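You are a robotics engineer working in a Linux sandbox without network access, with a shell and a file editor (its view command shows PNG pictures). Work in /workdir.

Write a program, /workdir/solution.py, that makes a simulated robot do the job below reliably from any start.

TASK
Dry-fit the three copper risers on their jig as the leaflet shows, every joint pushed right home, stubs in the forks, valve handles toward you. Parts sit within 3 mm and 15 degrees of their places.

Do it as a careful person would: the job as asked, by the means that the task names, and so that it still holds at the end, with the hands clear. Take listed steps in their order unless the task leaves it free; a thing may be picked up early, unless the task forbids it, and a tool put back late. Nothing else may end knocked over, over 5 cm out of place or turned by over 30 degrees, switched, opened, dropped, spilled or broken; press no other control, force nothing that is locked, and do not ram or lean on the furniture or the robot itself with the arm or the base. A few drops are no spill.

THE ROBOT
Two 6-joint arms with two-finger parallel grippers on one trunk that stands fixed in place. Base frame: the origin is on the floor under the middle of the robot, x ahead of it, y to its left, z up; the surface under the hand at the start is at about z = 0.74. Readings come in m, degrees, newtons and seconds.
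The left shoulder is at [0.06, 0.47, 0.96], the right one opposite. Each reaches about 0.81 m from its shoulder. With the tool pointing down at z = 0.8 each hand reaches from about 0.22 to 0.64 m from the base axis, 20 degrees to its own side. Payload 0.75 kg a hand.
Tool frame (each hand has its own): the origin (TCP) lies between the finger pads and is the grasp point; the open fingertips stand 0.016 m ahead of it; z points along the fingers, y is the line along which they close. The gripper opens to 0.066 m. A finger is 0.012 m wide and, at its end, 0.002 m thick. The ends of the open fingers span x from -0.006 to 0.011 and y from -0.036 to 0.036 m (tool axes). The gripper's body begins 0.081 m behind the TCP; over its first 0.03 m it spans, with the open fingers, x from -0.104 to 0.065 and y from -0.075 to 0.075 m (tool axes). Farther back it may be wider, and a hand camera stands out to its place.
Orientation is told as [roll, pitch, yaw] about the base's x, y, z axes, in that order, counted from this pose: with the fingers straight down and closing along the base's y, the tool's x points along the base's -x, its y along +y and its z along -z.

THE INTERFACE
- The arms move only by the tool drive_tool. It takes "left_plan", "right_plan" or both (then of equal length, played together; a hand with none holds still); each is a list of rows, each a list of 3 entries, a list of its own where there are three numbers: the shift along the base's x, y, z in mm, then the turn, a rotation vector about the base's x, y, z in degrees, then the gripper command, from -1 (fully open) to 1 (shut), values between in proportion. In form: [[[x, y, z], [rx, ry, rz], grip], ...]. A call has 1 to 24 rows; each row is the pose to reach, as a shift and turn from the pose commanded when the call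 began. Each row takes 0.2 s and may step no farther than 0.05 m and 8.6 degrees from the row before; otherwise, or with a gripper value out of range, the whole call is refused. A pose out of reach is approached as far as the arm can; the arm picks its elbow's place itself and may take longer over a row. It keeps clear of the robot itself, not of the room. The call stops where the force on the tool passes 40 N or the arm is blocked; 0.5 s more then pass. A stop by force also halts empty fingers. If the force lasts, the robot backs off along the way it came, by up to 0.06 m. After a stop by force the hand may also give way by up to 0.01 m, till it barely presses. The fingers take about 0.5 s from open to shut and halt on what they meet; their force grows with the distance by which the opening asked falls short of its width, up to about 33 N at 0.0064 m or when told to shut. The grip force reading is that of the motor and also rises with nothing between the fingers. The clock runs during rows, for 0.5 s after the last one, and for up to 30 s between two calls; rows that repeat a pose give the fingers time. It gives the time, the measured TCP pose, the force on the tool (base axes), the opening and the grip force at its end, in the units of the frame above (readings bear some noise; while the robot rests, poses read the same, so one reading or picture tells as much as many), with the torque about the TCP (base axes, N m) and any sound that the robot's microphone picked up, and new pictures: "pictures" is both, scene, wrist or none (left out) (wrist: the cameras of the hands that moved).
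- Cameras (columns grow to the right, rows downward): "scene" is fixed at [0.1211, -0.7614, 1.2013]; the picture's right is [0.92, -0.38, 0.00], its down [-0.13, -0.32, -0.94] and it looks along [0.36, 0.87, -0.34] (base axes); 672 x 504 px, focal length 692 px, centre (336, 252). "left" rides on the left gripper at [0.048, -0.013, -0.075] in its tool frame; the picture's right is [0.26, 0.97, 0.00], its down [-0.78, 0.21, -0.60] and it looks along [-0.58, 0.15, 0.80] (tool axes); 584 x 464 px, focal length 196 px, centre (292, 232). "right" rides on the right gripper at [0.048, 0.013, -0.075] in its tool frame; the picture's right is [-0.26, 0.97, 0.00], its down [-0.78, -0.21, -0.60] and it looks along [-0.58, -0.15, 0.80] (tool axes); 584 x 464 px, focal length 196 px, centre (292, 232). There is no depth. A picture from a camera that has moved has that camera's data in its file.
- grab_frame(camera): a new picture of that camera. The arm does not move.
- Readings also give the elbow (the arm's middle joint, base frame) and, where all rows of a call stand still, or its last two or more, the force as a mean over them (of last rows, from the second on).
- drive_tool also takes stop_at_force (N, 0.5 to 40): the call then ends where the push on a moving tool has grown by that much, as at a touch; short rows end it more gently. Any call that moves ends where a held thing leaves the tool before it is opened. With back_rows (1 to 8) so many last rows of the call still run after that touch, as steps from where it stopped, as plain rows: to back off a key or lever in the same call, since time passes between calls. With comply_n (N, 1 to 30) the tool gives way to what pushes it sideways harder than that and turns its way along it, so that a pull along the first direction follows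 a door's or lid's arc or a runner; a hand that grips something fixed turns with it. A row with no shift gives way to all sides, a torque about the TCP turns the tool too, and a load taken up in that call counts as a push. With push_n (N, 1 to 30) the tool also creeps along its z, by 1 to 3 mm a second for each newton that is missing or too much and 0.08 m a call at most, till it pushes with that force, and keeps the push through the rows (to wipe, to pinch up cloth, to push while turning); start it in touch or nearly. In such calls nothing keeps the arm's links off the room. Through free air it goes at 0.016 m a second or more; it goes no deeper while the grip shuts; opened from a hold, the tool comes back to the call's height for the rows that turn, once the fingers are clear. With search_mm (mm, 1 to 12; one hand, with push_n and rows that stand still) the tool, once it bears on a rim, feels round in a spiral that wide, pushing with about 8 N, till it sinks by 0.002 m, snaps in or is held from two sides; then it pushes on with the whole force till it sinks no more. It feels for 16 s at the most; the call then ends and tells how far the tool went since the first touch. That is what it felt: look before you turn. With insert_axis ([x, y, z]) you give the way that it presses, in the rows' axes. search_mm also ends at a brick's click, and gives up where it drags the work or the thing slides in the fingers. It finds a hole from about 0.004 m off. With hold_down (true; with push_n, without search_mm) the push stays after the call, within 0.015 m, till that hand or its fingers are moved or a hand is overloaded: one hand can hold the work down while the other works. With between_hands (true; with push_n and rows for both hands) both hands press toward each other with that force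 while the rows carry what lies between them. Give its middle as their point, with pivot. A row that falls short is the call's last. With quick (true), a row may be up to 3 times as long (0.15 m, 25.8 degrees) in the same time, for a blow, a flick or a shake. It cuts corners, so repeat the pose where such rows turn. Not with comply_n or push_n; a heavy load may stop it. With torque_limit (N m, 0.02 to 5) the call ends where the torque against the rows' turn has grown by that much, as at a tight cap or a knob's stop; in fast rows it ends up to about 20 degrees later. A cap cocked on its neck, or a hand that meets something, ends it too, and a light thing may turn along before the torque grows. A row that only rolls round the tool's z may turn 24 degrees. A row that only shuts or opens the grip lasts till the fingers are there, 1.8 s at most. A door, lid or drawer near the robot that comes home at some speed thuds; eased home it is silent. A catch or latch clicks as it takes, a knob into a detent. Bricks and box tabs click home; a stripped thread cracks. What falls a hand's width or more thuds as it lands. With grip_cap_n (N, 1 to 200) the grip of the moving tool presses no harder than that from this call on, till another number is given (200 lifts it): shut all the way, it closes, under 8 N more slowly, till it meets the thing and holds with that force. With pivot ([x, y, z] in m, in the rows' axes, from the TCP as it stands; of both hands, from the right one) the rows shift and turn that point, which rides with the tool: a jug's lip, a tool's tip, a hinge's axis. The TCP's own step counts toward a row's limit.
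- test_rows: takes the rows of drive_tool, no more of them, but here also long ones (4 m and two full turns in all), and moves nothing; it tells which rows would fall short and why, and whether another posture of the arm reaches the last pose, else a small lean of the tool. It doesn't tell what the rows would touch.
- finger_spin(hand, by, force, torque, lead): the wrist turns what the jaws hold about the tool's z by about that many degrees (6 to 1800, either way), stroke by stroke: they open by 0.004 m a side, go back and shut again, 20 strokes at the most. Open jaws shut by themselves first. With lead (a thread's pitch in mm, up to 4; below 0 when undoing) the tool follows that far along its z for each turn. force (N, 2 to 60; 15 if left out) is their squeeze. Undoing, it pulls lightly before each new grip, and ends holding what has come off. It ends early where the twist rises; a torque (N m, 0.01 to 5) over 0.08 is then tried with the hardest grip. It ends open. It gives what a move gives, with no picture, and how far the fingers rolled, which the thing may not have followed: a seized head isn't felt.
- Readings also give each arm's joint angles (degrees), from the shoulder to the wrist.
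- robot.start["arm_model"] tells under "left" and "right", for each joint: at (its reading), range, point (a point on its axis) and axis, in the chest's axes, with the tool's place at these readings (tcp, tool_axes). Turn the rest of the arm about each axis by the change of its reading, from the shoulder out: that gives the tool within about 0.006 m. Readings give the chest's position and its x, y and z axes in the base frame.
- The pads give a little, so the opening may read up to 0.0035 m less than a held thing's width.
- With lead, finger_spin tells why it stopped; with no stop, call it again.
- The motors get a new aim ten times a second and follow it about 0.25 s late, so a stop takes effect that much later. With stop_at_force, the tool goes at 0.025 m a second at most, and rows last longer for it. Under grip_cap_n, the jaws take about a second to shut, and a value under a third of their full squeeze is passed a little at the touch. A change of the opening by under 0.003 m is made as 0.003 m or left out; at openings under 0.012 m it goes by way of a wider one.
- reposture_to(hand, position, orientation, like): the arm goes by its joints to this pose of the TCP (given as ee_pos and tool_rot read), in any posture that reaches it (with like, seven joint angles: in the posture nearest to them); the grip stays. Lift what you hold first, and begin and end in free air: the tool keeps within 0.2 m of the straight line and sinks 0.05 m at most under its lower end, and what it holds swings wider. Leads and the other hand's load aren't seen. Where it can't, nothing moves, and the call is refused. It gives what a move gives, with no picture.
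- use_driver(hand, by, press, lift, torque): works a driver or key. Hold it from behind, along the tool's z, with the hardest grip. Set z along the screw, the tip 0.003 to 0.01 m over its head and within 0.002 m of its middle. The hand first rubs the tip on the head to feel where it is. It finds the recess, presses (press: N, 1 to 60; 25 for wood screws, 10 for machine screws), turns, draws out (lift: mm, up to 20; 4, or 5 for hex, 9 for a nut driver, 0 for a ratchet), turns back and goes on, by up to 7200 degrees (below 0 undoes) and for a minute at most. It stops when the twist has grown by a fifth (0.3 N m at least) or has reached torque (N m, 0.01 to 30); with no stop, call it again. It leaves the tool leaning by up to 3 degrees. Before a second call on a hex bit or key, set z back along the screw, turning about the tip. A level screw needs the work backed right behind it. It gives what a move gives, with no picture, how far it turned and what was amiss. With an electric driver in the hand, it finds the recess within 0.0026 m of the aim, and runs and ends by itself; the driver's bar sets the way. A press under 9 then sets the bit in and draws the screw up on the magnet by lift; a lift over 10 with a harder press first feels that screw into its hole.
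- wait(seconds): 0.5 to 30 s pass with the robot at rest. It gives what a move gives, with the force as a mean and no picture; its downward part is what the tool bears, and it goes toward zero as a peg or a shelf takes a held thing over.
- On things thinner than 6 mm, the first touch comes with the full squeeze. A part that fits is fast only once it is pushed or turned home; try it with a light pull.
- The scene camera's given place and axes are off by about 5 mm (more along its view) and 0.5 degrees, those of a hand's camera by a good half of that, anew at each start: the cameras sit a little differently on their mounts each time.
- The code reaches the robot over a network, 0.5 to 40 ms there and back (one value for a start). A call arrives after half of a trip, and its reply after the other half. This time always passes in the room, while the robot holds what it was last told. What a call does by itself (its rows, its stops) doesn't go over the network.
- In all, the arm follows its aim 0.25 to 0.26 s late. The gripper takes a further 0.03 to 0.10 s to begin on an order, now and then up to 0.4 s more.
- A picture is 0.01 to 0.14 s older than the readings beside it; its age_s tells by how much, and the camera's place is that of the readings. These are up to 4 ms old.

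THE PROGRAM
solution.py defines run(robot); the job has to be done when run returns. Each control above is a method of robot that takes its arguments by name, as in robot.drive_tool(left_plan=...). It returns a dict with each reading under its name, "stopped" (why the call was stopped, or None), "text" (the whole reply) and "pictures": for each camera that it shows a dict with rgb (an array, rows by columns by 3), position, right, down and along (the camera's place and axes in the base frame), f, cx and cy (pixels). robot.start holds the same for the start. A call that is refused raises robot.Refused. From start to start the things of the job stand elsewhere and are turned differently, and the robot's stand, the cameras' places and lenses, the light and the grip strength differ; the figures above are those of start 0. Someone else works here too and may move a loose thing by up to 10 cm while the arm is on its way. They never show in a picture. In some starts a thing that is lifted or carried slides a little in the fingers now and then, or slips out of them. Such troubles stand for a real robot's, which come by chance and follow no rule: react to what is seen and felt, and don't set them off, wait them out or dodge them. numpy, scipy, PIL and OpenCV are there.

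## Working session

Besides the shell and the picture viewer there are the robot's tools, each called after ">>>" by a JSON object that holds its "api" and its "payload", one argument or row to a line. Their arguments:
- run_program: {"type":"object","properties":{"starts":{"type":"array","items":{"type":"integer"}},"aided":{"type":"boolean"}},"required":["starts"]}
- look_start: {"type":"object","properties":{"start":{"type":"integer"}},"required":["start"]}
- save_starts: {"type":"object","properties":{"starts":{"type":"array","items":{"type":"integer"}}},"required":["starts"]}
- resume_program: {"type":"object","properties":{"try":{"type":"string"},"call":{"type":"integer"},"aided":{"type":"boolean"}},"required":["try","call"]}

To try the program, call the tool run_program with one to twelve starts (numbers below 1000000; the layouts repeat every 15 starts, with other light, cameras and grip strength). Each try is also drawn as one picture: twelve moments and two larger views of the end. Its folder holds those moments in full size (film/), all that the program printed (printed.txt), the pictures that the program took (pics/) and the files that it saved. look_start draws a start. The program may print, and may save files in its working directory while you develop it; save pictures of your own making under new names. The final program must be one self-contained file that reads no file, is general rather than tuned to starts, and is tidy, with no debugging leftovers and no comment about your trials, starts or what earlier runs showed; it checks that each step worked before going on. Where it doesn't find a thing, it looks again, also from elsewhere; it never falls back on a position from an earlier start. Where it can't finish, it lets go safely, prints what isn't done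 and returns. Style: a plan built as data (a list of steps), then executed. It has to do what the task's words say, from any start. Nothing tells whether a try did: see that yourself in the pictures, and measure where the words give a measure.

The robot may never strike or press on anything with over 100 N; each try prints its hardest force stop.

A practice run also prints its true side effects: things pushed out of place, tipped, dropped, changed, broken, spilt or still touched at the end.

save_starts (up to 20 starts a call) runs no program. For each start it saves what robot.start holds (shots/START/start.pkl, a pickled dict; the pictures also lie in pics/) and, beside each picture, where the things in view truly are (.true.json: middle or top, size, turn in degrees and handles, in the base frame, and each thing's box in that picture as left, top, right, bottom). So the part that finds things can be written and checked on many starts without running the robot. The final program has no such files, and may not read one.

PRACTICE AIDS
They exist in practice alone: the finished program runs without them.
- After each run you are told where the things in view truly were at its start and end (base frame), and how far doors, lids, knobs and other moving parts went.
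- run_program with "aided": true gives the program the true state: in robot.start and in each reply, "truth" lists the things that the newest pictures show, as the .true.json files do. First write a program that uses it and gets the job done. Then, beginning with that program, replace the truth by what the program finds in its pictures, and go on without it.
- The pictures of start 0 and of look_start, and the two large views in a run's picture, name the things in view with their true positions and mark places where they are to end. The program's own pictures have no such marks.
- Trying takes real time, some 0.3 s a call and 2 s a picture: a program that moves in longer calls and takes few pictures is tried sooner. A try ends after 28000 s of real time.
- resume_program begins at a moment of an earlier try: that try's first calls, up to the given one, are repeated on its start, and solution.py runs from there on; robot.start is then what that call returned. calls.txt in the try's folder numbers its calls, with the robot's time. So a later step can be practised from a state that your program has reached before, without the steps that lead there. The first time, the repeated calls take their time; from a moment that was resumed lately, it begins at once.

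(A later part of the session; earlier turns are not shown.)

```bash
cd /workdir && cat src/e_survey.py src/f_plan.py src/g_job.py
```

```text
# ---------------------------------------------------------------- calibrating the arms

def match_features(views):
    """Features seen twice: the numbers of the two views, and the rays in their cameras' axes."""
    sift, found = cv2.SIFT_create(2500, contrastThreshold=0.02, enable_precise_upscale=True), []
    for view in views:
        grey = cv2.cvtColor(view.rgb, cv2.COLOR_RGB2GRAY)
        dark = cv2.morphologyEx((grey < 0.45 * np.median(grey)).astype(np.uint8), cv2.MORPH_OPEN, np.ones((9, 9)))
        keys, marks = sift.detectAndCompute(grey, 1 - cv2.dilate(dark, np.ones((11, 11))))
        rays = np.c_[(np.array([key.pt for key in keys]) - view.centre) / view.focus, np.ones(len(keys))]
        found.append((unit(rays), np.sqrt(marks / marks.sum(1, keepdims=True))))
    pairs, rays = [], []
    for (a, (rays_a, marks_a)), (b, (rays_b, marks_b)) in itertools.combinations(enumerate(found), 2):
        alike, rows = marks_a @ marks_b.T, np.arange(len(marks_a))
        best = alike.argmax(1)
        first, mutual = alike[rows, best], alike.argmax(0)[best] == rows
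        alike[rows, best] = 0
        sure = mutual & (1 - first < 0.5 * (1 - alike.max(1)))
        pairs.append(np.tile((a, b), (sure.sum(), 1)))
        rays.append(np.stack([rays_a[sure], rays_b[best[sure]]], 1))
    return np.vstack(pairs), np.vstack(rays)


def calibrate(arms, views):
    """Find the joints' offsets and the cameras' mounts that make matching rays meet. Gives the points where they do."""
    pairs, rays = match_features(views)
    scale = np.tile([2 * DEG] * 6 + [3 * MM] * 3 + [0.3 * DEG] * 3, 2)

    def cast(state):
        for arm, values in zip(arms, (state * scale).reshape(2, 12)):
            arm.offset, arm.mount = values[:6], values[6:]
        for view in views:
            view.T = view.arm.camera(view.counted + view.arm.offset)
        T = np.array([view.T for view in views])[pairs]
        return T[..., :3, 3], np.einsum("nkij,nkj->nki", T[..., :3, :3], rays)

    def misses(state):
        eyes, ways = cast(state)
        normals = np.cross(unit(eyes[:, 1] - eyes[:, 0])[:, None], ways)
        return (normals[:, 0] * ways[:, 1]).sum(1) / norm(norm(normals))

    state, crowd = np.zeros(24), np.bincount(pairs @ (len(views), 1))[pairs @ (len(views), 1)]
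    for blur in np.geomspace(3 * DEG, 0.1 * DEG, 14):
        miss = misses(state)
        J = np.stack([(misses(state + 1e-3 * e) - miss) / 1e-3 for e in np.eye(24)], 1)
        weighted = J.T / ((blur ** 2 + miss ** 2) ** 2 / blur ** 2 * (1 + crowd / 30))
        state -= np.linalg.solve(weighted @ J + np.eye(24), weighted @ miss + state)
    sound = np.abs(misses(state)) < 0.15 * DEG
    if sound.sum() < 500:
        raise Trouble("too few features match between the pictures")
    eyes, ways = (a[sound] for a in cast(state))
    normal = np.cross(ways[:, 0], ways[:, 1])
    depth = (np.cross(eyes[:, 1] - eyes[:, 0], ways[:, 1]) * normal).sum(1) / (normal * normal).sum(1)
    return (eyes[:, 0] + depth[:, None] * ways[:, 0])[(norm(normal) > 0.2) & (depth > 0.05)]


# ---------------------------------------------------------------- finding the furniture

def wedge(foot, ys):
    """The room taken by a leaflet that leans back from a line on the bench."""
    return Hull([(foot + x, y, z) for x, z in ((0, -BOARD), (300, -BOARD), (300, 270), (166, 270)) for y in ys], False)


SIDE_LEAFLETS = Shape(wedge(100, (310, 800)), wedge(75, (-800, -270)))
LEAFLET = Shape(wedge(-2, (-300, 300)))


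def find_leaflet(points, jig):
    """The frame of the leaflet's foot, from the printed features behind the jig."""
    points = apply(inv(jig), points)
    points = points[(points[:, 0] > 0.04) & (np.abs(points[:, 1]) < 0.25) & (np.abs(points[:, 2] - 0.12) < 0.12)]
    yaw, foot = grid(np.arange(-25, 25, 0.5) * DEG, np.arange(0.02, 0.3, 2 * MM))
    ahead = np.c_[np.cos(yaw), np.sin(yaw)] @ points[:, :2].T - (points[:, 2] + BOARD * MM) * np.tan(30 * DEG)
    best = np.exp(-((ahead - foot[:, None]) / (4 * MM)) ** 2).sum(1).argmax()
    return jig @ frame(turn(2, yaw[best])) @ shift(foot[best] * X)


# ---------------------------------------------------------------- planning

BERTH = 14 * MM
GAPE = 14 * MM
BACK_OFF = 40 * MM


def route(arm, goal, things):
    """Postures that lead to the goal clear of the things: the shortest sound path through a random road map."""
    ends = np.array([arm.q, goal])
    tips, opening = arm.pose(ends)[:, :3, 3], max(arm.width, 0)
    leeway = clearance(arm.movers(ends, opening), things, BERTH) - 1.5 * MM

    def sound(q):
        need = (leeway + 0.15 * norm(arm.pose(q)[:, None, :3, 3] - tips)).min(1).clip(max=BERTH - 2 * MM)
        return clearance(arm.movers(q, opening), things, BERTH) >= need

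    def between(a, b):
        travel = norm(np.diff(arm.pose(np.linspace(a, b, 6))[:, :3, 3], axis=0)).sum() + 0.12 * np.abs(b - a)[3:].max()
        return np.linspace(a, b, int(travel / (9 * MM)) + 2)

    if sound(between(*ends)).all():
        return between(*ends)[1:]
    share = np.clip(RNG.uniform(-0.4, 1.4, (240, 1)), 0, 1)
    share = np.clip(share + RNG.normal(size=(240, 6)) * share * (1 - share), 0, 1)
    T = arm.pose(ends[0] + share * (ends[1] - ends[0]))
    up, back, inward = RNG.uniform(0, 1, (3, 240, 1)) ** 2 * np.array([0.22, 0.12, 0.16])[:, None, None]
    nodes = arm.solve(shift(up * Z - back * T[:, :3, 2] + inward * unit(arm.shoulder - T[:, :3, 3]) * (1, 1, 0)) @ T)
    nodes = np.vstack([nodes[np.isfinite(strain(nodes))], PARK])
    nodes = np.vstack([ends, nodes[sound(nodes)]])
    lengths = norm((nodes[:, None] - nodes) * (0.5, 0.5, 0.35, 0.15, 0.2, 0.1)) + 0.02
    lengths[0, 1] = lengths[1, 0] = 0
    checked = set()
    for _ in range(150):
        previous, path = dijkstra(lengths, indices=1, return_predecessors=True)[1], [0]
        if previous[0] < 0:
            break
        while path[-1] != 1:
            path.append(previous[path[-1]])
        for edge in set(zip(path, path[1:])) - checked:
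            if sound(between(*nodes[list(edge)])).all():
                checked.add(edge)
            else:
                lengths[edge] = lengths[edge[::-1]] = 0
                lengths[list(edge)] *= 1.02
        if checked.issuperset(zip(path, path[1:])):
            return np.vstack([between(nodes[a], nodes[b])[1:] for a, b in zip(path, path[1:])])
    raise Trouble(f"the {arm.name} arm finds no clear way")


class Station:
    """Where a part is taken or left: the poses it may have there, their costs, and the shifts by which it leaves."""

    def __init__(self, kind, poses, way, things, costs=0.0):
        self.kind, self.poses, self.way, self.things, self.tables = kind, poses, np.array(way), things, {}
        self.costs = costs + np.zeros(len(poses))

    def stops(self, T):
        """Tool frames on the way in and out, and how much wider than the part the jaws are there."""
        return ([(T @ shift(-back * BACK_OFF * Z), GAPE) for back in (0, 0.4, 1)]
                + [(shift(offset) @ T, 0) for offset in self.way])

    def table(self, arm):
        """Cost of each grasp at each pose, by reach alone at first, and which have been checked for room."""
        if arm not in self.tables:
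            T = self.poses @ self.kind.grasps.tool[:, None]
            cost = strain(arm.solve(T))
            near = np.isfinite(cost)
            cost[near] = np.max([strain(arm.solve(stop)) for stop, _ in self.stops(T[near])], axis=0)
            self.tables[arm] = cost + self.costs, ~near
        return self.tables[arm]

    def check(self, arm, grasps):
        """Add the cost of tight room to the best poses of some grasps."""
        cost, checked = self.table(arm)
        poses = cost[grasps].argmin(1)
        grasps, poses = grasps[~checked[grasps, poses]], poses[~checked[grasps, poses]]
        stops = self.stops(self.poses[poses] @ self.kind.grasps.tool[grasps])
        openings = np.concatenate([self.kind.grasps.width[grasps] + wider for _, wider in stops])
        movers = arm.movers(arm.solve(np.vstack([T for T, _ in stops])), openings, False)
        room = clearance(movers, self.things, 7 * MM).reshape(len(stops), -1).min(0)
        cost[grasps, poses] += np.where(room > 1 * MM, 3 * (1 - room / (7 * MM)) ** 2, np.inf)
        checked[grasps, poses] = True


def choose_grasp(arms, stations, merit, limit=np.inf):
    """The cheapest arm and grasp that serve all the stations: (cost, arm, grasp, pose index at each station)."""
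    best = None
    for arm in arms:
        tables = [station.table(arm) for station in stations]
        while True:
            total = merit + sum(cost.min(1) for cost, _ in tables)
            order = np.argsort(total)[:min(40, (total < limit).sum())]
            if not len(order):
                break
            poses = [cost[order[0]].argmin() for cost, _ in tables]
            if all(checked[order[0], pose] for (_, checked), pose in zip(tables, poses)):
                limit, best = total[order[0]], (total[order[0]], arm, order[0], poses)
                break
            for station in stations:
                station.check(arm, order)
    return best


def viewpoint(arm, probes, things, screens, taste, distances=(0.09, 0.17), count=30000):
    """A posture from which the camera sees the probes well. `taste` prices the directions toward the eye."""
    spot, lens = probes.mean(0), twisted(arm.lens, arm.mount)
    way, far = unit(RNG.normal(size=(count, 3))), RNG.uniform(*distances, count)
    eyes = spot + way * far[:, None]
    R = leaning(*RNG.uniform((-180, 0, -180), (180, 105, 180), (count, 3)).T * DEG)
    sight = lens[:3, :3] @ unit(np.c_[RNG.uniform(-0.8, 0.8, count), RNG.uniform(-0.8, 0.2, count), np.ones(count)]).T
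    R = swing((R @ sight.T[..., None])[..., 0], -way) @ R
    T = frame(R, eyes - R @ lens[:3, 3])
    q = arm.solve(T)
    cost = strain(q) + taste(way) + (far / distances[0]) ** 2 + 0.15 * norm(np.nan_to_num(q) - arm.q)
    order = np.argsort(cost)[:np.isfinite(cost).sum()]
    fingers = [Thing("", shape, place) for shape, place in hand(np.eye(4), arm.width)[1:]]
    best, limit = None, np.inf
    for batch in np.array_split(order[:2400], 16):
        if not len(batch) or cost[batch[0]] > limit:
            break
        room = clearance(arm.movers(q[batch], arm.width), things, 25 * MM)
        batch, room = batch[room > 10 * MM], room[room > 10 * MM]
        local = placed(inv(T[batch])[:, None], probes)
        unseen = (hidden(probes + 0 * local, eyes[batch, None], screens) | hidden(local, lens[:3, 3], fingers, 3 * MM)
                  | (np.abs(project(lens, 1, local)) > (1.3, 1.05)).any(-1))
        total = cost[batch] + 8 * unseen.mean(1) + (1 - room / (25 * MM)) ** 2
        if len(batch) and total.min() < limit:
            best, limit = q[batch[total.argmin()]], total.min()
    return best


# ---------------------------------------------------------------- the job

# Survey poses of the left hand (x, y, z in cm; azimuth, tilt, roll in degrees); the right hand mirrors them.
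SURVEY = [(34, 18, 93, -30, 5, 0), (45, 27, 93, 20, 30, -60), (42, 14, 93, 5, 55, 0), (36, -2, 93, -20, 40, -40),
          (52, 8, 94, -15, 58, -150), (54, 22, 94, 10, 50, -160), (43, 2, 93, -55, 35, 120), (33, 8, 93, -50, 15, 90),
          (50, 8, 93, -85, 60, 0), (44, 0, 96, -75, 80, -20)]
UNSEEN = Shape(box((200, 900), (-900, 900), (700, 860), False),
               Hull([(x, y, z) for x, z in ((560, 740), (900, 740), (900, 1100), (770, 1100)) for y in (-900, 900)], False))


class Job(Body):
    """What is known of the bench, and the skills."""

    def __init__(self, robot):
        super().__init__(robot)
        self.fixtures, self.parts, self.places = [Thing("bench", UNSEEN, np.eye(4))], [], {}

    def things(self, *but):
        return [thing for thing in self.fixtures + self.parts if thing not in but]

    def obstacles(self, arm, *but):
        return self.things(arm.held, *but) + self.other(arm).things()

    def go(self, arm, q):
        self.move({arm: route(arm, q, self.obstacles(arm))})

    def slide(self, arm, T, pace=12 * MM):
        self.move({arm: arm.line(T)}, pace)

    def look(self, arm):
        return View(self.robot.grab_frame(camera=arm.name)["pictures"][arm.name], arm, self.other(arm))

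    def photograph(self):
        self.move({arm: PARK for arm in self.arms})
        views = []
        for arm in self.arms:
            for x, y, z, azimuth, tilt, roll in SURVEY:
                R = leaning(-arm.sign * azimuth * DEG, tilt * DEG, -arm.sign * roll * DEG)
                self.go(arm, arm.solve(frame(R, np.array([x, -arm.sign * y, z]) / 100)))
                views.append(self.look(arm))
            self.go(arm, PARK)
        return views

    def furnish(self, jig, points):
        self.jig = Thing("jig", JIG, jig, True)
        self.flanges = {name: Thing("flange", FLANGE, jig @ shift(y * MM * Y), True) for name, y in RISERS.items()}
        self.fixtures = [self.jig, *self.flanges.values(), Thing("plinth", PLINTH, np.eye(4)),
                         Thing("leaflet", LEAFLET, find_leaflet(points, jig))]
        self.fixtures += [Thing("furniture", shape, jig) for shape in (BENCH, RACK, CRADLE, NEIGHBOURS, SIDE_LEAFLETS)]

    def settle(self, arm, T, point, axis=Z, within=0.5 * MM, slack=1 * MM, tries=6):
        """Bring a point of the tool closely to where T puts it, more loosely along the axis."""
        for _ in range(tries):
            miss = apply(T, point) - apply(arm.pose(), point)
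            if norm(np.cross(miss, axis)) < within and abs(miss @ axis) < slack:
                break
            self.move({arm: arm.trim(T, point, axis, slack)}, 4 * MM)

    def source(self, part, things):
        kind = part.shape
        spins = frame(turn(2, np.arange(0, 360, 10) * DEG if kind.round else np.zeros(1)))
        poses = (part.T @ kind.likenesses[:, None] @ spins).reshape(-1, 4, 4)
        return Station(kind, poses, [15 * MM * Z, 45 * MM * Z], things)

    def target(self, kind, seat, things):
        spins = frame(turn(2, np.arange(0, 360, 5) * DEG if kind.round else np.zeros(1)))
        return Station(kind, seat @ spins, [d * MM * seat[:3, 2] for d in (-1, 13, 27)], things)

    def take(self, arm, part, grasp):
        """Pick the part up with one of its kind's grasps."""
        G = grasp.tool
        arm.opening = grasp.width + GAPE
        self.set_jaws(arm, arm.opening)
        self.go(arm, arm.solve(part.T @ G @ shift(-BACK_OFF * Z)))
        view = self.look(arm)
        share, _ = fit([view], [part], {part: spread(np.eye(3), (3, 3, 0.7), (0.5, 0.5, 0.1 if part.shape.round else 4))}, (0.01, 0.01))[part]
        self.slide(arm, part.T @ G)
        self.settle(arm, part.T @ G, np.zeros(3), (part.T @ G)[:3, 2], 1.2 * MM, 1.5 * MM, 2)
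        self.set_jaws(arm, 0)
        arm.held, arm.grip = part, inv(arm.pose()) @ part.T
        self.slide(arm, shift(45 * MM * Z) @ arm.pose())
        return view, share

    def watch(self, arm, part, base, seat, avoid=()):
        """Put the other hand where it sees the joint from the side, across the holding hand's own line of sight."""
        observer, axis = self.other(arm), seat[:3, 2]
        tool, mouth = seat @ inv(arm.grip), seat[:3, 3] + SOCKET * MM * axis
        stops = [shift(d * MM * axis) @ tool for d in (0, 27)] + [tool @ shift(-BACK_OFF * Z)]
        holder = [thing for T in stops for thing in arm.things(arm.solve(T))]
        ring = np.c_[np.cos(np.arange(6) * np.pi / 3), np.sin(np.arange(6) * np.pi / 3), np.zeros(6)] * 9 * MM
        probes = np.vstack([apply(seat, ring + z * MM * Z) for z in (6, 12, 18, 24)])
        sights = [unit(np.cross(axis, np.cross(eye - mouth, axis))) for eye in (arm.camera(arm.solve(tool))[:3, 3], *avoid)]
        ghost = Thing(part.name, part.shape, shift(18 * MM * axis) @ seat)
        q = viewpoint(observer, probes, self.things(part) + holder + [ghost],
                      self.things(part, base) + arm.things(arm.solve(shift(16 * MM * axis) @ tool)),
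                      lambda way: 4 * (way @ axis - 0.15) ** 2 + sum(4 * (way @ sight) ** 2 for sight in sights))
        if q is None:
            raise Trouble("no place to watch the joint from")
        self.go(observer, q)

    def measure(self, arm, part, doubt):
        """Fit the held part and the riser at it in both hands' pictures. Gives the change from the jig's terms to the arm's."""
        views, tool = [self.look(arm), self.look(self.other(arm))], arm.pose()
        believed = views[0].T
        loose = {part: spread(tool[:3, :3], doubt * np.array([2, 1, 2]), doubt * np.array([2, 3, 2]), tool[:3, 3] - part.T[:3, 3])}
        part.T = inv(arm.bias) @ part.T
        views[0].T = inv(arm.bias) @ believed
        found = fit(views, self.things(), {**loose, **self.riser_near(part)})
        arm.bias = believed @ inv(views[0].T)
        arm.grip = inv(tool) @ arm.bias @ part.T
        return found

    def riser_near(self, part):
        """The mounted parts of the nearest riser, put back at their places, and how far they may be from there."""
        loose = {}
        for thing, place in self.places.items():
            if thing is not part and abs(place[1, 3] - part.T[1, 3]) < 40 * MM:
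                thing.T = place
                loose[thing] = spread(place[:3, :3], (1.5, 1.5, 1 + abs(place[0, 2])), (2, 2, 0.1 if thing.shape.round else 4))
        return loose

    def join(self, arm, part, base, place):
        """Ease the held part into its joint and push it home."""
        axis, tip = place[:3, 2], lambda: (arm.pose() @ arm.grip)[:3, 3]
        level = abs(axis[2]) < 0.5
        arm.bias, lined_up = np.eye(4), False
        for attempt in range(14):
            self.measure(arm, part, 1 if attempt == 0 else 0.5)
            seat = base.T @ outlet(base.name, part.name)
            out, aside = (part.T - seat)[:3, 3] @ seat[:3, 2], norm(np.cross((part.T - seat)[:3, 3], seat[:3, 2]))
            home, mouth = arm.bias @ place, apply(arm.bias @ seat, SOCKET * MM * Z)
            note(self, arm, part, base, attempt, out, aside)
            if out < 2 * MM and aside < 3 * MM:
                return
            if out > SOCKET * MM - 3 * MM or aside > 3 * MM:
                if out < SOCKET * MM + 1 * MM:
                    self.move({arm: arm.line(shift((SOCKET * MM + 3 * MM - out) * axis) @ arm.pose())}, 3 * MM, free=False)
                    continue
                hover = frame(home[:3, :3], mouth + 2.5 * MM * axis) @ inv(arm.grip)
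                self.settle(arm, hover, arm.grip[:3, 3], axis, 0.4 * MM, 1.2 * MM, 4)
                if aside > 3 * MM:
                    continue
                self.push(arm, -((tip() - mouth) @ axis + 2.5 * MM) * axis, 1)
                trace(self, arm, mouth, 'peck')
                if base.name == "flange" and (mouth - tip()) @ axis < 2 * MM:
                    self.push(arm, -1 * MM * axis, 2.5, (*np.linspace(0.5, 2.2, 13), 1.6, 0.8))
                if (mouth - tip()) @ axis < 2 * MM:
                    self.move({arm: arm.line(shift(((mouth - tip()) @ axis + 3 * MM) * axis) @ arm.pose())}, 3 * MM, free=False)
                    continue
            self.push(arm, home[:3, 3] - tip() - level * (4 * MM * axis - 1 * MM * Z), 2)
            trace(self, arm, mouth, 'push')
            self.push(arm, (home[:3, 3] - tip() - level * 4 * MM * axis) @ axis * axis, 5, (0.5, 0.7, 0.7, 0.7, 0.5))
            trace(self, arm, mouth, 'home')
            rest = shift(-0.7 * MM * axis * level) @ home @ inv(arm.grip)
            self.move({arm: arm.line(rest)}, 3 * MM, free=False)
            trace(self, arm, mouth, 'rest')
        raise Trouble(f"the {part.name} would not go home")
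```

```bash
cd /workdir && cat dev/rig.py dev/lab.py dev/mont.py
```

```text
import pickle,sys,time,traceback,os
import numpy as np, cv2
import sol
from sol import *
np.set_printoptions(suppress=True,linewidth=220,precision=2)
SHAPES={**KINDS,**{k:v for k,v in vars(sol).items() if isinstance(v,Shape)},'f0':FINGERS[0],'f1':FINGERS[1]}
NAMES={id(v):k for k,v in SHAPES.items()}
def dump(o,f):
    class P(pickle.Pickler):
        def persistent_id(s,x): return 'robot' if isinstance(x,Spy) else NAMES.get(id(x))
    with open(f,'wb') as h: P(h).dump(o)
def load(f,robot=None):
    class U(pickle.Unpickler):
        def persistent_load(s,k): return robot if k=='robot' else SHAPES[k]
    with open(f,'rb') as h: o=U(h).load()
    for x in (o if isinstance(o,tuple) else [o]):
        if isinstance(x,Body): x.robot=robot
    return o
def _state(v): return {k:x for k,x in v.__dict__.items() if k!='tones'}
Thing.landmark=False
View.__getstate__=_state
class Spy:
    "logs every call"
    def __init__(s,robot):
        s.robot=robot; s.Refused=robot.Refused; s.start=robot.start; s.t0=time.time()
        s.n=0; s.last=s.start; s.seen=s.start.get('truth',[]); s.out=open('exp.txt','w'); s.log=[]
    def __getattr__(s,name):
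        def call(**k):
            r=getattr(s.robot,name)(**k); s.n+=1; s.seen=r.get('truth') or s.seen
            s.log.append((name,k,{a:b for a,b in r.items() if a!='pictures'}))
            if 'left_ee_pos' in r: s.last=r
            snd=[l for l in r['text'].split('\n') if any(w in l for w in ('sound','click','thud','heard','stopped','reach','left the'))]
            if snd: s.say('   !!',snd)
            return r
        return call
    def say(s,*a): print(f'[{s.n} {time.time()-s.t0:.0f}s]',*a,file=s.out,flush=True)
    def truth(s,name,p):
        T=[t for t in s.seen if name in t['name']]
        if not T: return None
        t=min(T,key=lambda t:np.linalg.norm(np.array(t['centre'])-p)); return t['centre'],t['tilt'],t['yaw']
    def save(s,o,name): dump(o,f'{name}.pkl'); s.say('checkpoint',name)
    def close(s): pickle.dump(s.log,open('log.pkl','wb')); s.out.close()
def draw(v,things,scale=2,col=(0,255,255)):
    im=cv2.resize(v.rgb[...,::-1],None,fx=scale,fy=scale,interpolation=cv2.INTER_CUBIC)
    for t in things:
        e=(t.landmark or isinstance(t.shape,Kind)) and v.edges(t,things,1,1.5*MM)
        if e:
            for u in ((v.pixels(e[0])+.5)*scale).astype(int): im[u[1],u[0]]=col
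    return im
def crop(v,things,P,size=130,scale=4):
    u=np.clip(v.pixels(P).astype(int)-size//2,0,[584-size,464-size])*scale
    return draw(v,things,scale)[u[1]:u[1]+size*scale,u[0]:u[0]+size*scale]
def sheet(ims,cols,out='/workdir/tmp/m.png',scale=1):
    ims=list(ims)
    while len(ims)%cols: ims.append(np.zeros_like(ims[0]))
    cv2.imwrite(out,cv2.resize(np.vstack([np.hstack(ims[i:i+cols]) for i in range(0,len(ims),cols)]),None,fx=scale,fy=scale,interpolation=cv2.INTER_AREA))
def full(v,things,scale=1.3):
    im=cv2.resize(v.rgb[...,::-1],None,fx=scale,fy=scale,interpolation=cv2.INTER_CUBIC)
    for t in things:
        e=(t.landmark or isinstance(t.shape,Kind)) and v.edges(t,things,1,2.5*MM)
        if e:
            for u in ((v.pixels(e[0])+.5)*scale).astype(int): im[u[1]:u[1]+2,u[0]:u[0]+2]=(255,255,0) if t.landmark else (255,0,255)
    return im
from rig import *
TN={'medium cut':'medium tube','long cut':'long tube','short cut':'short tube','tee':'tee','elbow':'elbow','end cap':'cap','red-':'red valve','blue-':'blue valve','arrester':'arrester'}
def kind_of(t): return next(v for k,v in TN.items() if k in t['name'])
def truth_parts(T):
    out=[]
    for t in T:
        n=kind_of(t); k=KINDS[n]; c=np.array(t['centre']); yaw=t['yaw']*DEG
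        R=turn(2,yaw+{'long tube':90,'tee':180,'elbow':225,'red valve':90,'blue valve':90}.get(n,0)*DEG)@k.rests[0][:3,:3]
        out.append(Thing(n,k,frame(R,c-R@k.middle)))
    return out
def mate(name,base,j):
    z={'flange':COLLAR,'medium tube':65,'long tube':95,'short tube':45,'tee':50,'valve':49}
    if name=='long tube':
        leg,h=(25,25) if base.name=='tee' else (LEG,LEG)
        return base.T@frame(turn(1,-np.pi/2),np.array([SOCKET-leg,0,h])*MM)
    T=base.T@shift((next(v for k,v in z.items() if k in base.name)-SOCKET)*MM*Z)
    if name!='cap': T[:3,:3]=swing(j.jig.T[:3,2],T[:3,2])@j.jig.T[:3,:3]
    return T
def rel(part,seat):
    T=inv(seat)@part.T; return T[:3,3]/MM-[0,0,SOCKET],(to_rotvec(T[:3,:3]) if not part.shape.round else np.r_[np.cross(Z,T[:3,2])[:2],0])/DEG
def measure(j,arm,part,base,wide=1.,views=None,tag=None):
    "fits part and base; returns seat in the arm's own terms"
    V=views or [j.look(arm),j.look(j.other(arm))]; T0=V[0].T; tool=arm.pose(); b0=base.T
    lever=apply(tool,9*MM*Z)-part.T[:3,3]
    loose={part:spread(tool[:3,:3],np.array([2,1,2])*wide,np.array([2,3,2])*wide,lever),base:spread(np.eye(3),.5,.3) if 'flange' in base.name else spread(np.eye(3),(1.5,1.5,.7),(2,2,.1 if base.shape.round else 4))}
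    r=fit(V,[t for t in j.things() if t.name not in('furniture',) and (t not in j.parts or t in loose)],loose)
    back=T0@inv(V[0].T); out=rel(part,mate(part.name,base,j))
    j.robot.say('  measure',tag,*out,'share',np.array([r[part][0],r[base][0]]),'sd',norm(r[part][1])[:3]/MM,'base moved',twist_between(b0,base.T)[:3]/MM,'cam',twist_between(T0,V[0].T)[:3]/MM)
    if tag: sheet([crop(v,j.things(),part.T[:3,3]) for v in V],len(V),f'{tag}.png'); dump((V,j.things()),f'{tag}.pkl')
    if arm.held: arm.grip=inv(tool)@back@part.T
    return back@mate(part.name,base,j),V
def merit(kind,lever=1/15,perp=0):
    g=kind.grasps; depth=((g.middle-g.tool[:,:3,3])*g.tool[:,:3,2]).sum(1)
    return norm(g.middle)/MM*lever+(depth>5*MM)*.7+4*g.tool[:,2,1]**2+perp*g.tool[:,2,2]**2
def plan(j,part,seat,m,arms=None):
    th=j.things(part); t=time.time(); S=[j.source(part,th),j.target(part.shape,seat,th)]
    best=choose_grasp(arms or j.arms,S,m)
    if best is None: return None
    c,arm,g,(a,b)=best; G=part.shape.grasps[g]; T=S[1].poses[b]@G.tool
    info=f"cost {c:.1f} {arm.name} hold {G.middle/MM} tool z {T[:3,2]} x {T[:3,0]} q {arm.solve(T)/DEG} pick z {(S[0].poses[a]@G.tool)[:3,2]} {time.time()-t:.1f}s"
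    return arm,G,S[0].poses[a],S[1].poses[b],info
def world(j,V,P,seen,at=(.545,0,.758)):
    J=Thing('j',Shape(*JIG.solids,*[Rod(s.a/MM+[0,y,0],s.b/MM+[0,y,0],s.radius*2/MM,s.lines,16) for s in FLANGE.solids for y in (80,0,-80)]),shift(at))
    fit(V,[J],{J:spread(np.eye(3),3,.5)},(.3,.08)); j.furnish(J.T,P); j.D=J.T@shift(-np.array(at)); j.parts=truth_parts(seen)
    for p in j.parts: p.T=j.D@p.T
def nearest(j,name,p): return min((t for t in j.parts if t.name==name),key=lambda t:norm(t.middle[:2]-p))
def where(arm,seat):
    T=inv(seat)@arm.pose()@arm.grip; return np.r_[T[:3,3]/MM-[0,0,SOCKET],np.cross(Z,T[:3,2])[:2]/DEG]
def stir(arm,q,tip,axis,radii,per=6):
    "joint offsets that stir the tip sideways"
    B=np.linalg.svd(axis[None])[2][1:]; J=arm.jacobian(q,tip)
    ease=np.array([.25,0,0,1,1,1]); A=np.vstack([B@J[:3],.3*axis@J[:3],.02*J[3:]])*ease
    M=ease[:,None]*np.linalg.solve(A.T@A+.015**2*np.eye(6),A.T)[:,:2]
    t=np.arange(len(radii))*2*np.pi/per+RNG.uniform(0,7)
    d=(np.c_[np.cos(t),np.sin(t)]*np.array(radii)[:,None])@M.T
    v=np.diff(np.vstack([0*d[:1],d]),axis=0)
    return d+np.clip(v*3,-arm.friction,arm.friction)*(ease>0)
def refresh(j,arm,part,base,seat,wide=.3,tag=None):
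    S,V=measure(j,arm,part,base,wide,tag=tag)
    return frame(swing(seat[:3,2],S[:3,2])@seat[:3,:3],S[:3,3])
def align(j,arm,part,base,seat,wide=1,tag=None):
    for k in range(4):
        seat=refresh(j,arm,part,base,seat,wide if k==0 else .3,tag and f'{tag}{k}'); ax=seat[:3,2]; w=where(arm,seat)
        j.settle(arm,shift(15*MM*ax)@seat@inv(arm.grip),arm.grip[:3,3],ax,.45*MM,1.2*MM,4)
        if norm(w[:2])<2.5: break
    j.robot.say('hover',where(arm,seat)); return seat
def shove(j,arm,seat,depth,force,radii=()):
    ax=seat[:3,2]; tip=arm.grip[:3,3]; w=where(arm,seat)
    q=arm.solve(shift(-(depth+w[2])*MM*ax)@arm.pose())
    aims,_=arm.schedule(q[None],2*MM,(-force*ax,tip))
    if len(radii): aims=np.vstack([aims,aims[-1]+stir(arm,q,tip,ax,np.array(radii)*MM)])
    stop=j.play({arm:np.vstack([aims,aims[-1:]])}); w=where(arm,seat); j.robot.say('   shove',depth,force,len(radii),w,j.robot.last[arm.name+'_wrist_force'],arm.width,stop)
    return w[2]
def relax(j,arm):
    j.play({arm:np.linspace(arm.aim,arm.counted-arm.sag(arm.counted),5)[1:]})
def enter(j,arm,part,base,seat,tag=None):
    for k in range(4):
        seat=align(j,arm,part,base,seat,1 if k==0 else .6,tag if k==0 else None)
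        z=shove(j,arm,seat,2.5,1)
        if z>-2: z=shove(j,arm,seat,1,2.5,np.r_[np.linspace(.5,2.2,13),1.6,.8,0])
        if z<-2: return seat
        j.move({arm:arm.line(shift((3-z)*MM*seat[:3,2])@arm.pose())},3*MM,free=False)
    raise Trouble('no entry')
def release(j,arm):
    part=arm.held; arm.held=None; j.set_jaws(arm,min(OPEN,arm.width+GAPE+2*MM)); j.slide(arm,arm.pose()@shift(-BACK_OFF*Z))
def bring(j,part,base,m=None,arms=None):
    s=j.robot; seat=mate(part.name,base,j)
    arm,G,src,seat,info=plan(j,part,seat,merit(part.shape) if m is None else m,arms); s.say(part.name,info)
    o=j.other(arm); j.go(o,PARK)
    part.T=src; v,share=j.take(arm,part,G); s.say('taken',share,arm.width)
    ax=seat[:3,2]; tool=seat@inv(arm.grip)
    j.go(arm,arm.solve(shift(27*MM*ax)@tool)); j.watch(arm,part,base,seat); s.say('watch'); j.slide(arm,shift(17*MM*ax)@tool,6*MM)
    return arm,seat
class Ghost:
    "kinematic stand-in for the robot"
    def say(s,*a): print(*a)
def ghostly(j):
    j.robot=Ghost()
    def move(paths,pace=0,push=None,free=True):
        for a,p in paths.items():
            a.counted=np.atleast_2d(p)[-1]-a.offset
            if a.held: a.held.T=a.pose()@a.grip
    def jaws(a,o): a.opening=o; a.width=max(o,.016)
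    j.move=move; j.set_jaws=jaws; j.look=lambda a:None
def scene(j,extra=(),out='/workdir/tmp/m.png',views=((0,1),(1,2),(0,2)),centre=None,span=.5):
    ims=[]; c=j.jig.T[:3,3]+[-.08,0,.1] if centre is None else centre
    for a,b in views:
        im=np.full((520,520,3),255,np.uint8)
        for t in j.things()+j.left.things()+j.right.things()+list(extra):
            P=apply(t.T,np.vstack([s.surface(.004 if norm(t.shape.half)<.15 else .02) for s in t.shape.solids]) if norm(t.shape.half)<.4 else np.vstack([np.linspace(*e,200) for s in t.shape.solids for e in s.edges]))-c
            u=(np.c_[P[:,a],-P[:,b]]/span*520+260).astype(int); u=u[((u>=0)&(u<520)).all(1)]
            im[u[:,1],u[:,0]]={'left':(200,0,0),'right':(0,0,200)}.get(t.name,(0,120,0) if t in j.parts else (150,150,150))
        ims.append(im)
    sheet(ims,len(ims),out)

def gauge(j,parts,tag):
    V=[j.look(a) for a in j.arms]
    r=fit(V,[t for t in j.things() if t.name!='furniture'],{p:spread(np.eye(3),1.5,(2,2,.1 if p.shape.round else 5) if abs(p.T[2,2])>.7 else 2) for p in parts})
    for p in parts:
        T=inv(j.jig.T)@p.T; j.robot.say('  gauge',p.name,T[:3,3]/MM,T[:3,2]/DEG,'yaw',round(np.arctan2(T[1,0],T[0,0])/DEG,1),round(r[p][0],2),j.robot.truth({v:k for k,v in TN.items()}[p.name],p.middle))
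    sheet([crop(v,j.things(),parts[-1].middle,240,2) for v in V],2,tag+'.png'); dump((V,j.things()),f'{tag}.pkl')
def finish(j,arm,part,base,seat,tag,chain,forces=(3,6)):
    seat=enter(j,arm,part,base,seat,tag)
    for f in forces: shove(j,arm,seat,12,f,[.6,.8,.8,.8,.6,0])
    relax(j,arm); j.robot.say('relaxed',where(arm,seat)); refresh(j,arm,part,base,seat,1,tag+'_in')
    release(j,arm); gauge(j,chain+[part],tag+'_out'); j.robot.save(j,tag+'_done')

def facts(s,y=.08): return ' '.join(f"{t['name'][-4:]}({t['centre'][0]*1e3:.0f},{t['centre'][1]*1e3:.0f},{t['centre'][2]*1e3:.0f} t{t['tilt']} y{t['yaw']:.0f})" for t in s.seen if abs(t['centre'][1]-y)<.02 and t['centre'][2]>.79)
def ease(j,arm,poses,force,radii=(),pace=2*MM):
    ax=poses[-1][:3,2]; tip=arm.grip[:3,3]
    q=arm.solve(np.array(poses[1:])@inv(poses[0])@arm.pose())
    aims,_=arm.schedule(q,pace,None if force is None else (-force*ax,tip))
    if len(radii): aims=np.vstack([aims,aims[-1]+stir(arm,q[-1],tip,ax,np.array(radii)*MM)])
    stop=j.play({arm:np.vstack([aims,aims[-1:]])})
    T=inv(j.jig.T)@arm.pose()@arm.grip
    j.robot.say('   ease',force,T[:3,3]/MM,T[1:3,2]/DEG,j.robot.last[arm.name+'_wrist_force'],stop or '',facts(j.robot))
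def lying(j,like,p,pitch,yaw=0):
    ax=j.jig.T[:3,:3]@unit(np.array([-1,yaw*DEG,pitch*DEG]))
    return frame(swing(like[:3,2],ax)@like[:3,:3],apply(j.jig.T,np.array(p)*MM))
def ortho(v,c,size=.09,px=380,things=()):
    "picture projected on the upright plane through c that faces the camera"
    n=unit((v.eye-c)*(1,1,0)); r=np.cross(Z,n); u,w=grid(*[np.linspace(-size/2,size/2,px)]*2)
    big=draw(v,things,4); im=sample(big,(v.pixels(c+w[:,None]*r-u[:,None]*Z)+.5)*4-.5).reshape(px,px,3).copy()
    for k in range(-4,5):
        a=int((k*.01/size+.5)*px); cv2.line(im,(0,a),(12,a),(255,255,255)); cv2.line(im,(a,px-12),(a,px),(255,255,255))
    cv2.putText(im,f'el{np.arcsin(unit(v.eye-c)[2])/DEG:.0f} az{np.arctan2(n[1],n[0])/DEG:.0f} d{norm(v.eye-c)*1e3:.0f}',(15,15),0,.5,(255,255,255)); return im

import sol
def _note(j,arm,part,base,attempt,out,aside): j.robot.say(f'  look {attempt} out {out/MM:.1f} aside {aside/MM:.1f} bias',(apply(arm.bias,part.T[:3,3])-part.T[:3,3])/MM,facts(j.robot,part.T[1,3])); sheet([crop(v,j.things(),part.T[:3,3],140,3) for v in j.robot.views[-2:]],2,f'{j.robot.n:03d}_{part.name[:5]}.png')
def _trace(j,arm,mouth,tag): j.robot.say('   ',tag,((arm.pose()@arm.grip)[:3,3]-mouth)/MM,facts(j.robot,mouth[1]))
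sol.note=_note; sol.trace=_trace
_look=Job.look
def look(j,arm):
    v=_look(j,arm); j.robot.views=getattr(j.robot,'__dict__').get('views',[])[-3:]+[v]; return v
Job.look=look
def upgrade(j):
    j.places=getattr(j,'places',{}); j.jig.landmark=True
    for f in j.flanges.values(): f.landmark=True; f.name='flange'
def mount(j,part,base,arm=None,seat=None):
    s=j.robot; place=(j.places.get(base,base.T))@outlet(base.name,part.name)
    if arm is None:
        r=plan(j,part,place,merit(part.shape))
        if r is None: raise Trouble('no plan '+part.name)
        arm,G,src,seat,info=r; s.say(part.name,info)
        j.go(j.other(arm),PARK); part.T=src; v,share=j.take(arm,part,G); s.say('taken',share,arm.width)
        j.go(arm,arm.solve(shift(27*MM*seat[:3,2])@seat@inv(arm.grip))); j.watch(arm,part,base,seat); j.slide(arm,shift(18*MM*seat[:3,2])@seat@inv(arm.grip),6*MM)
    j.join(arm,part,base,seat); release(j,arm); j.places[part]=place
    V=[j.look(a) for a in j.arms]; L=j.riser_near(base); r=fit(V,j.things(),L)
    for p in L: s.say('  gauge',p.name,twist_between(j.places[p],p.T)/[MM,MM,MM,DEG,DEG,DEG],round(r[p][0],2))
    s.say(facts(s,place[1,3])); s.save(j,f'{s.n:03d}'); return part
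import cv2,sys,numpy as np
def mont(files,out,cols=3,scale=1.0,crop=None):
    ims=[]
    for f in files:
        im=cv2.imread(f) if isinstance(f,str) else f
        if crop: im=im[crop[1]:crop[3],crop[0]:crop[2]]
        im=cv2.resize(im,None,fx=scale,fy=scale,interpolation=cv2.INTER_CUBIC if scale>1 else cv2.INTER_AREA)
        if isinstance(f,str): cv2.putText(im,f.split('/')[-1][:-4],(3,14),0,.5,(0,255,255),1)
        ims.append(im)
    H=max(i.shape[0] for i in ims); W=max(i.shape[1] for i in ims)
    ims=[cv2.copyMakeBorder(i,0,H-i.shape[0],0,W-i.shape[1],0) for i in ims]
    while len(ims)%cols: ims.append(np.zeros_like(ims[0]))
    cv2.imwrite(out,np.vstack([np.hstack(ims[i:i+cols]) for i in range(0,len(ims),cols)]))
if __name__=='__main__':
    a=sys.argv[1:]; crop=None
    if a[3].startswith('crop='): crop=[int(x) for x in a.pop(3)[5:].split(',')]
    mont(a[3:],a[0],int(a[1]),float(a[2]),crop)
```

View /workdir/start0/pics/000_scene.png

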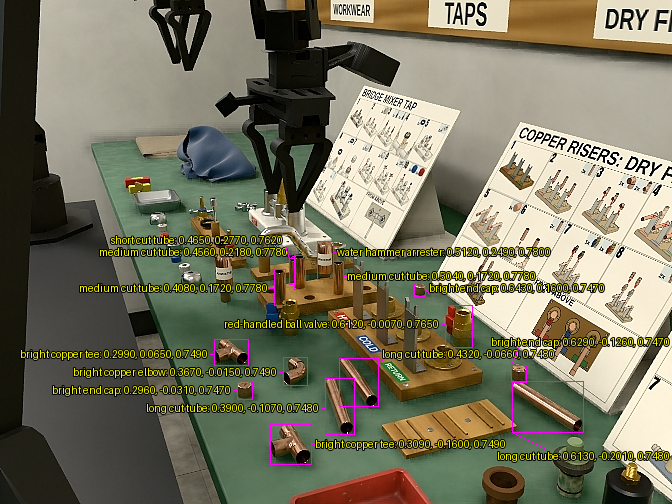

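```bash
cd /workdir && ls runs/026_start0 runs/026_start0/pics | head -70; ls shots; python3 dev/mont.py tmp/m.png 4 0.75 $(ls runs/026_start0/pics/*.png | sed -n '4,23p')
```

```text
runs/026_start0:
calls.txt
exp.txt
film
film.png
log.pkl
pics
printed.txt
solution.py
survey.pkl

runs/026_start0/pics:
000_left.json
000_left.png
000_right.json
000_right.png
000_scene.json
000_scene.png
004_left.json
004_left.png
007_left.json
007_left.png
009_left.json
009_left.png
012_left.json
012_left.png
016_left.json
016_left.png
019_left.json
019_left.png
021_left.json
021_left.png
024_left.json
024_left.png
026_left.json
026_left.png
029_left.json
029_left.png
033_right.json
033_right.png
036_right.json
036_right.png
038_right.json
038_right.png
041_right.json
041_right.png
045_right.json
045_right.png
048_right.json
048_right.png
050_right.json
050_right.png
053_right.json
053_right.png
055_right.json
055_right.png
058_right.json
058_right.png
0
1
10
11
12
13
14
2
3
4
5
6
7
8
9
```

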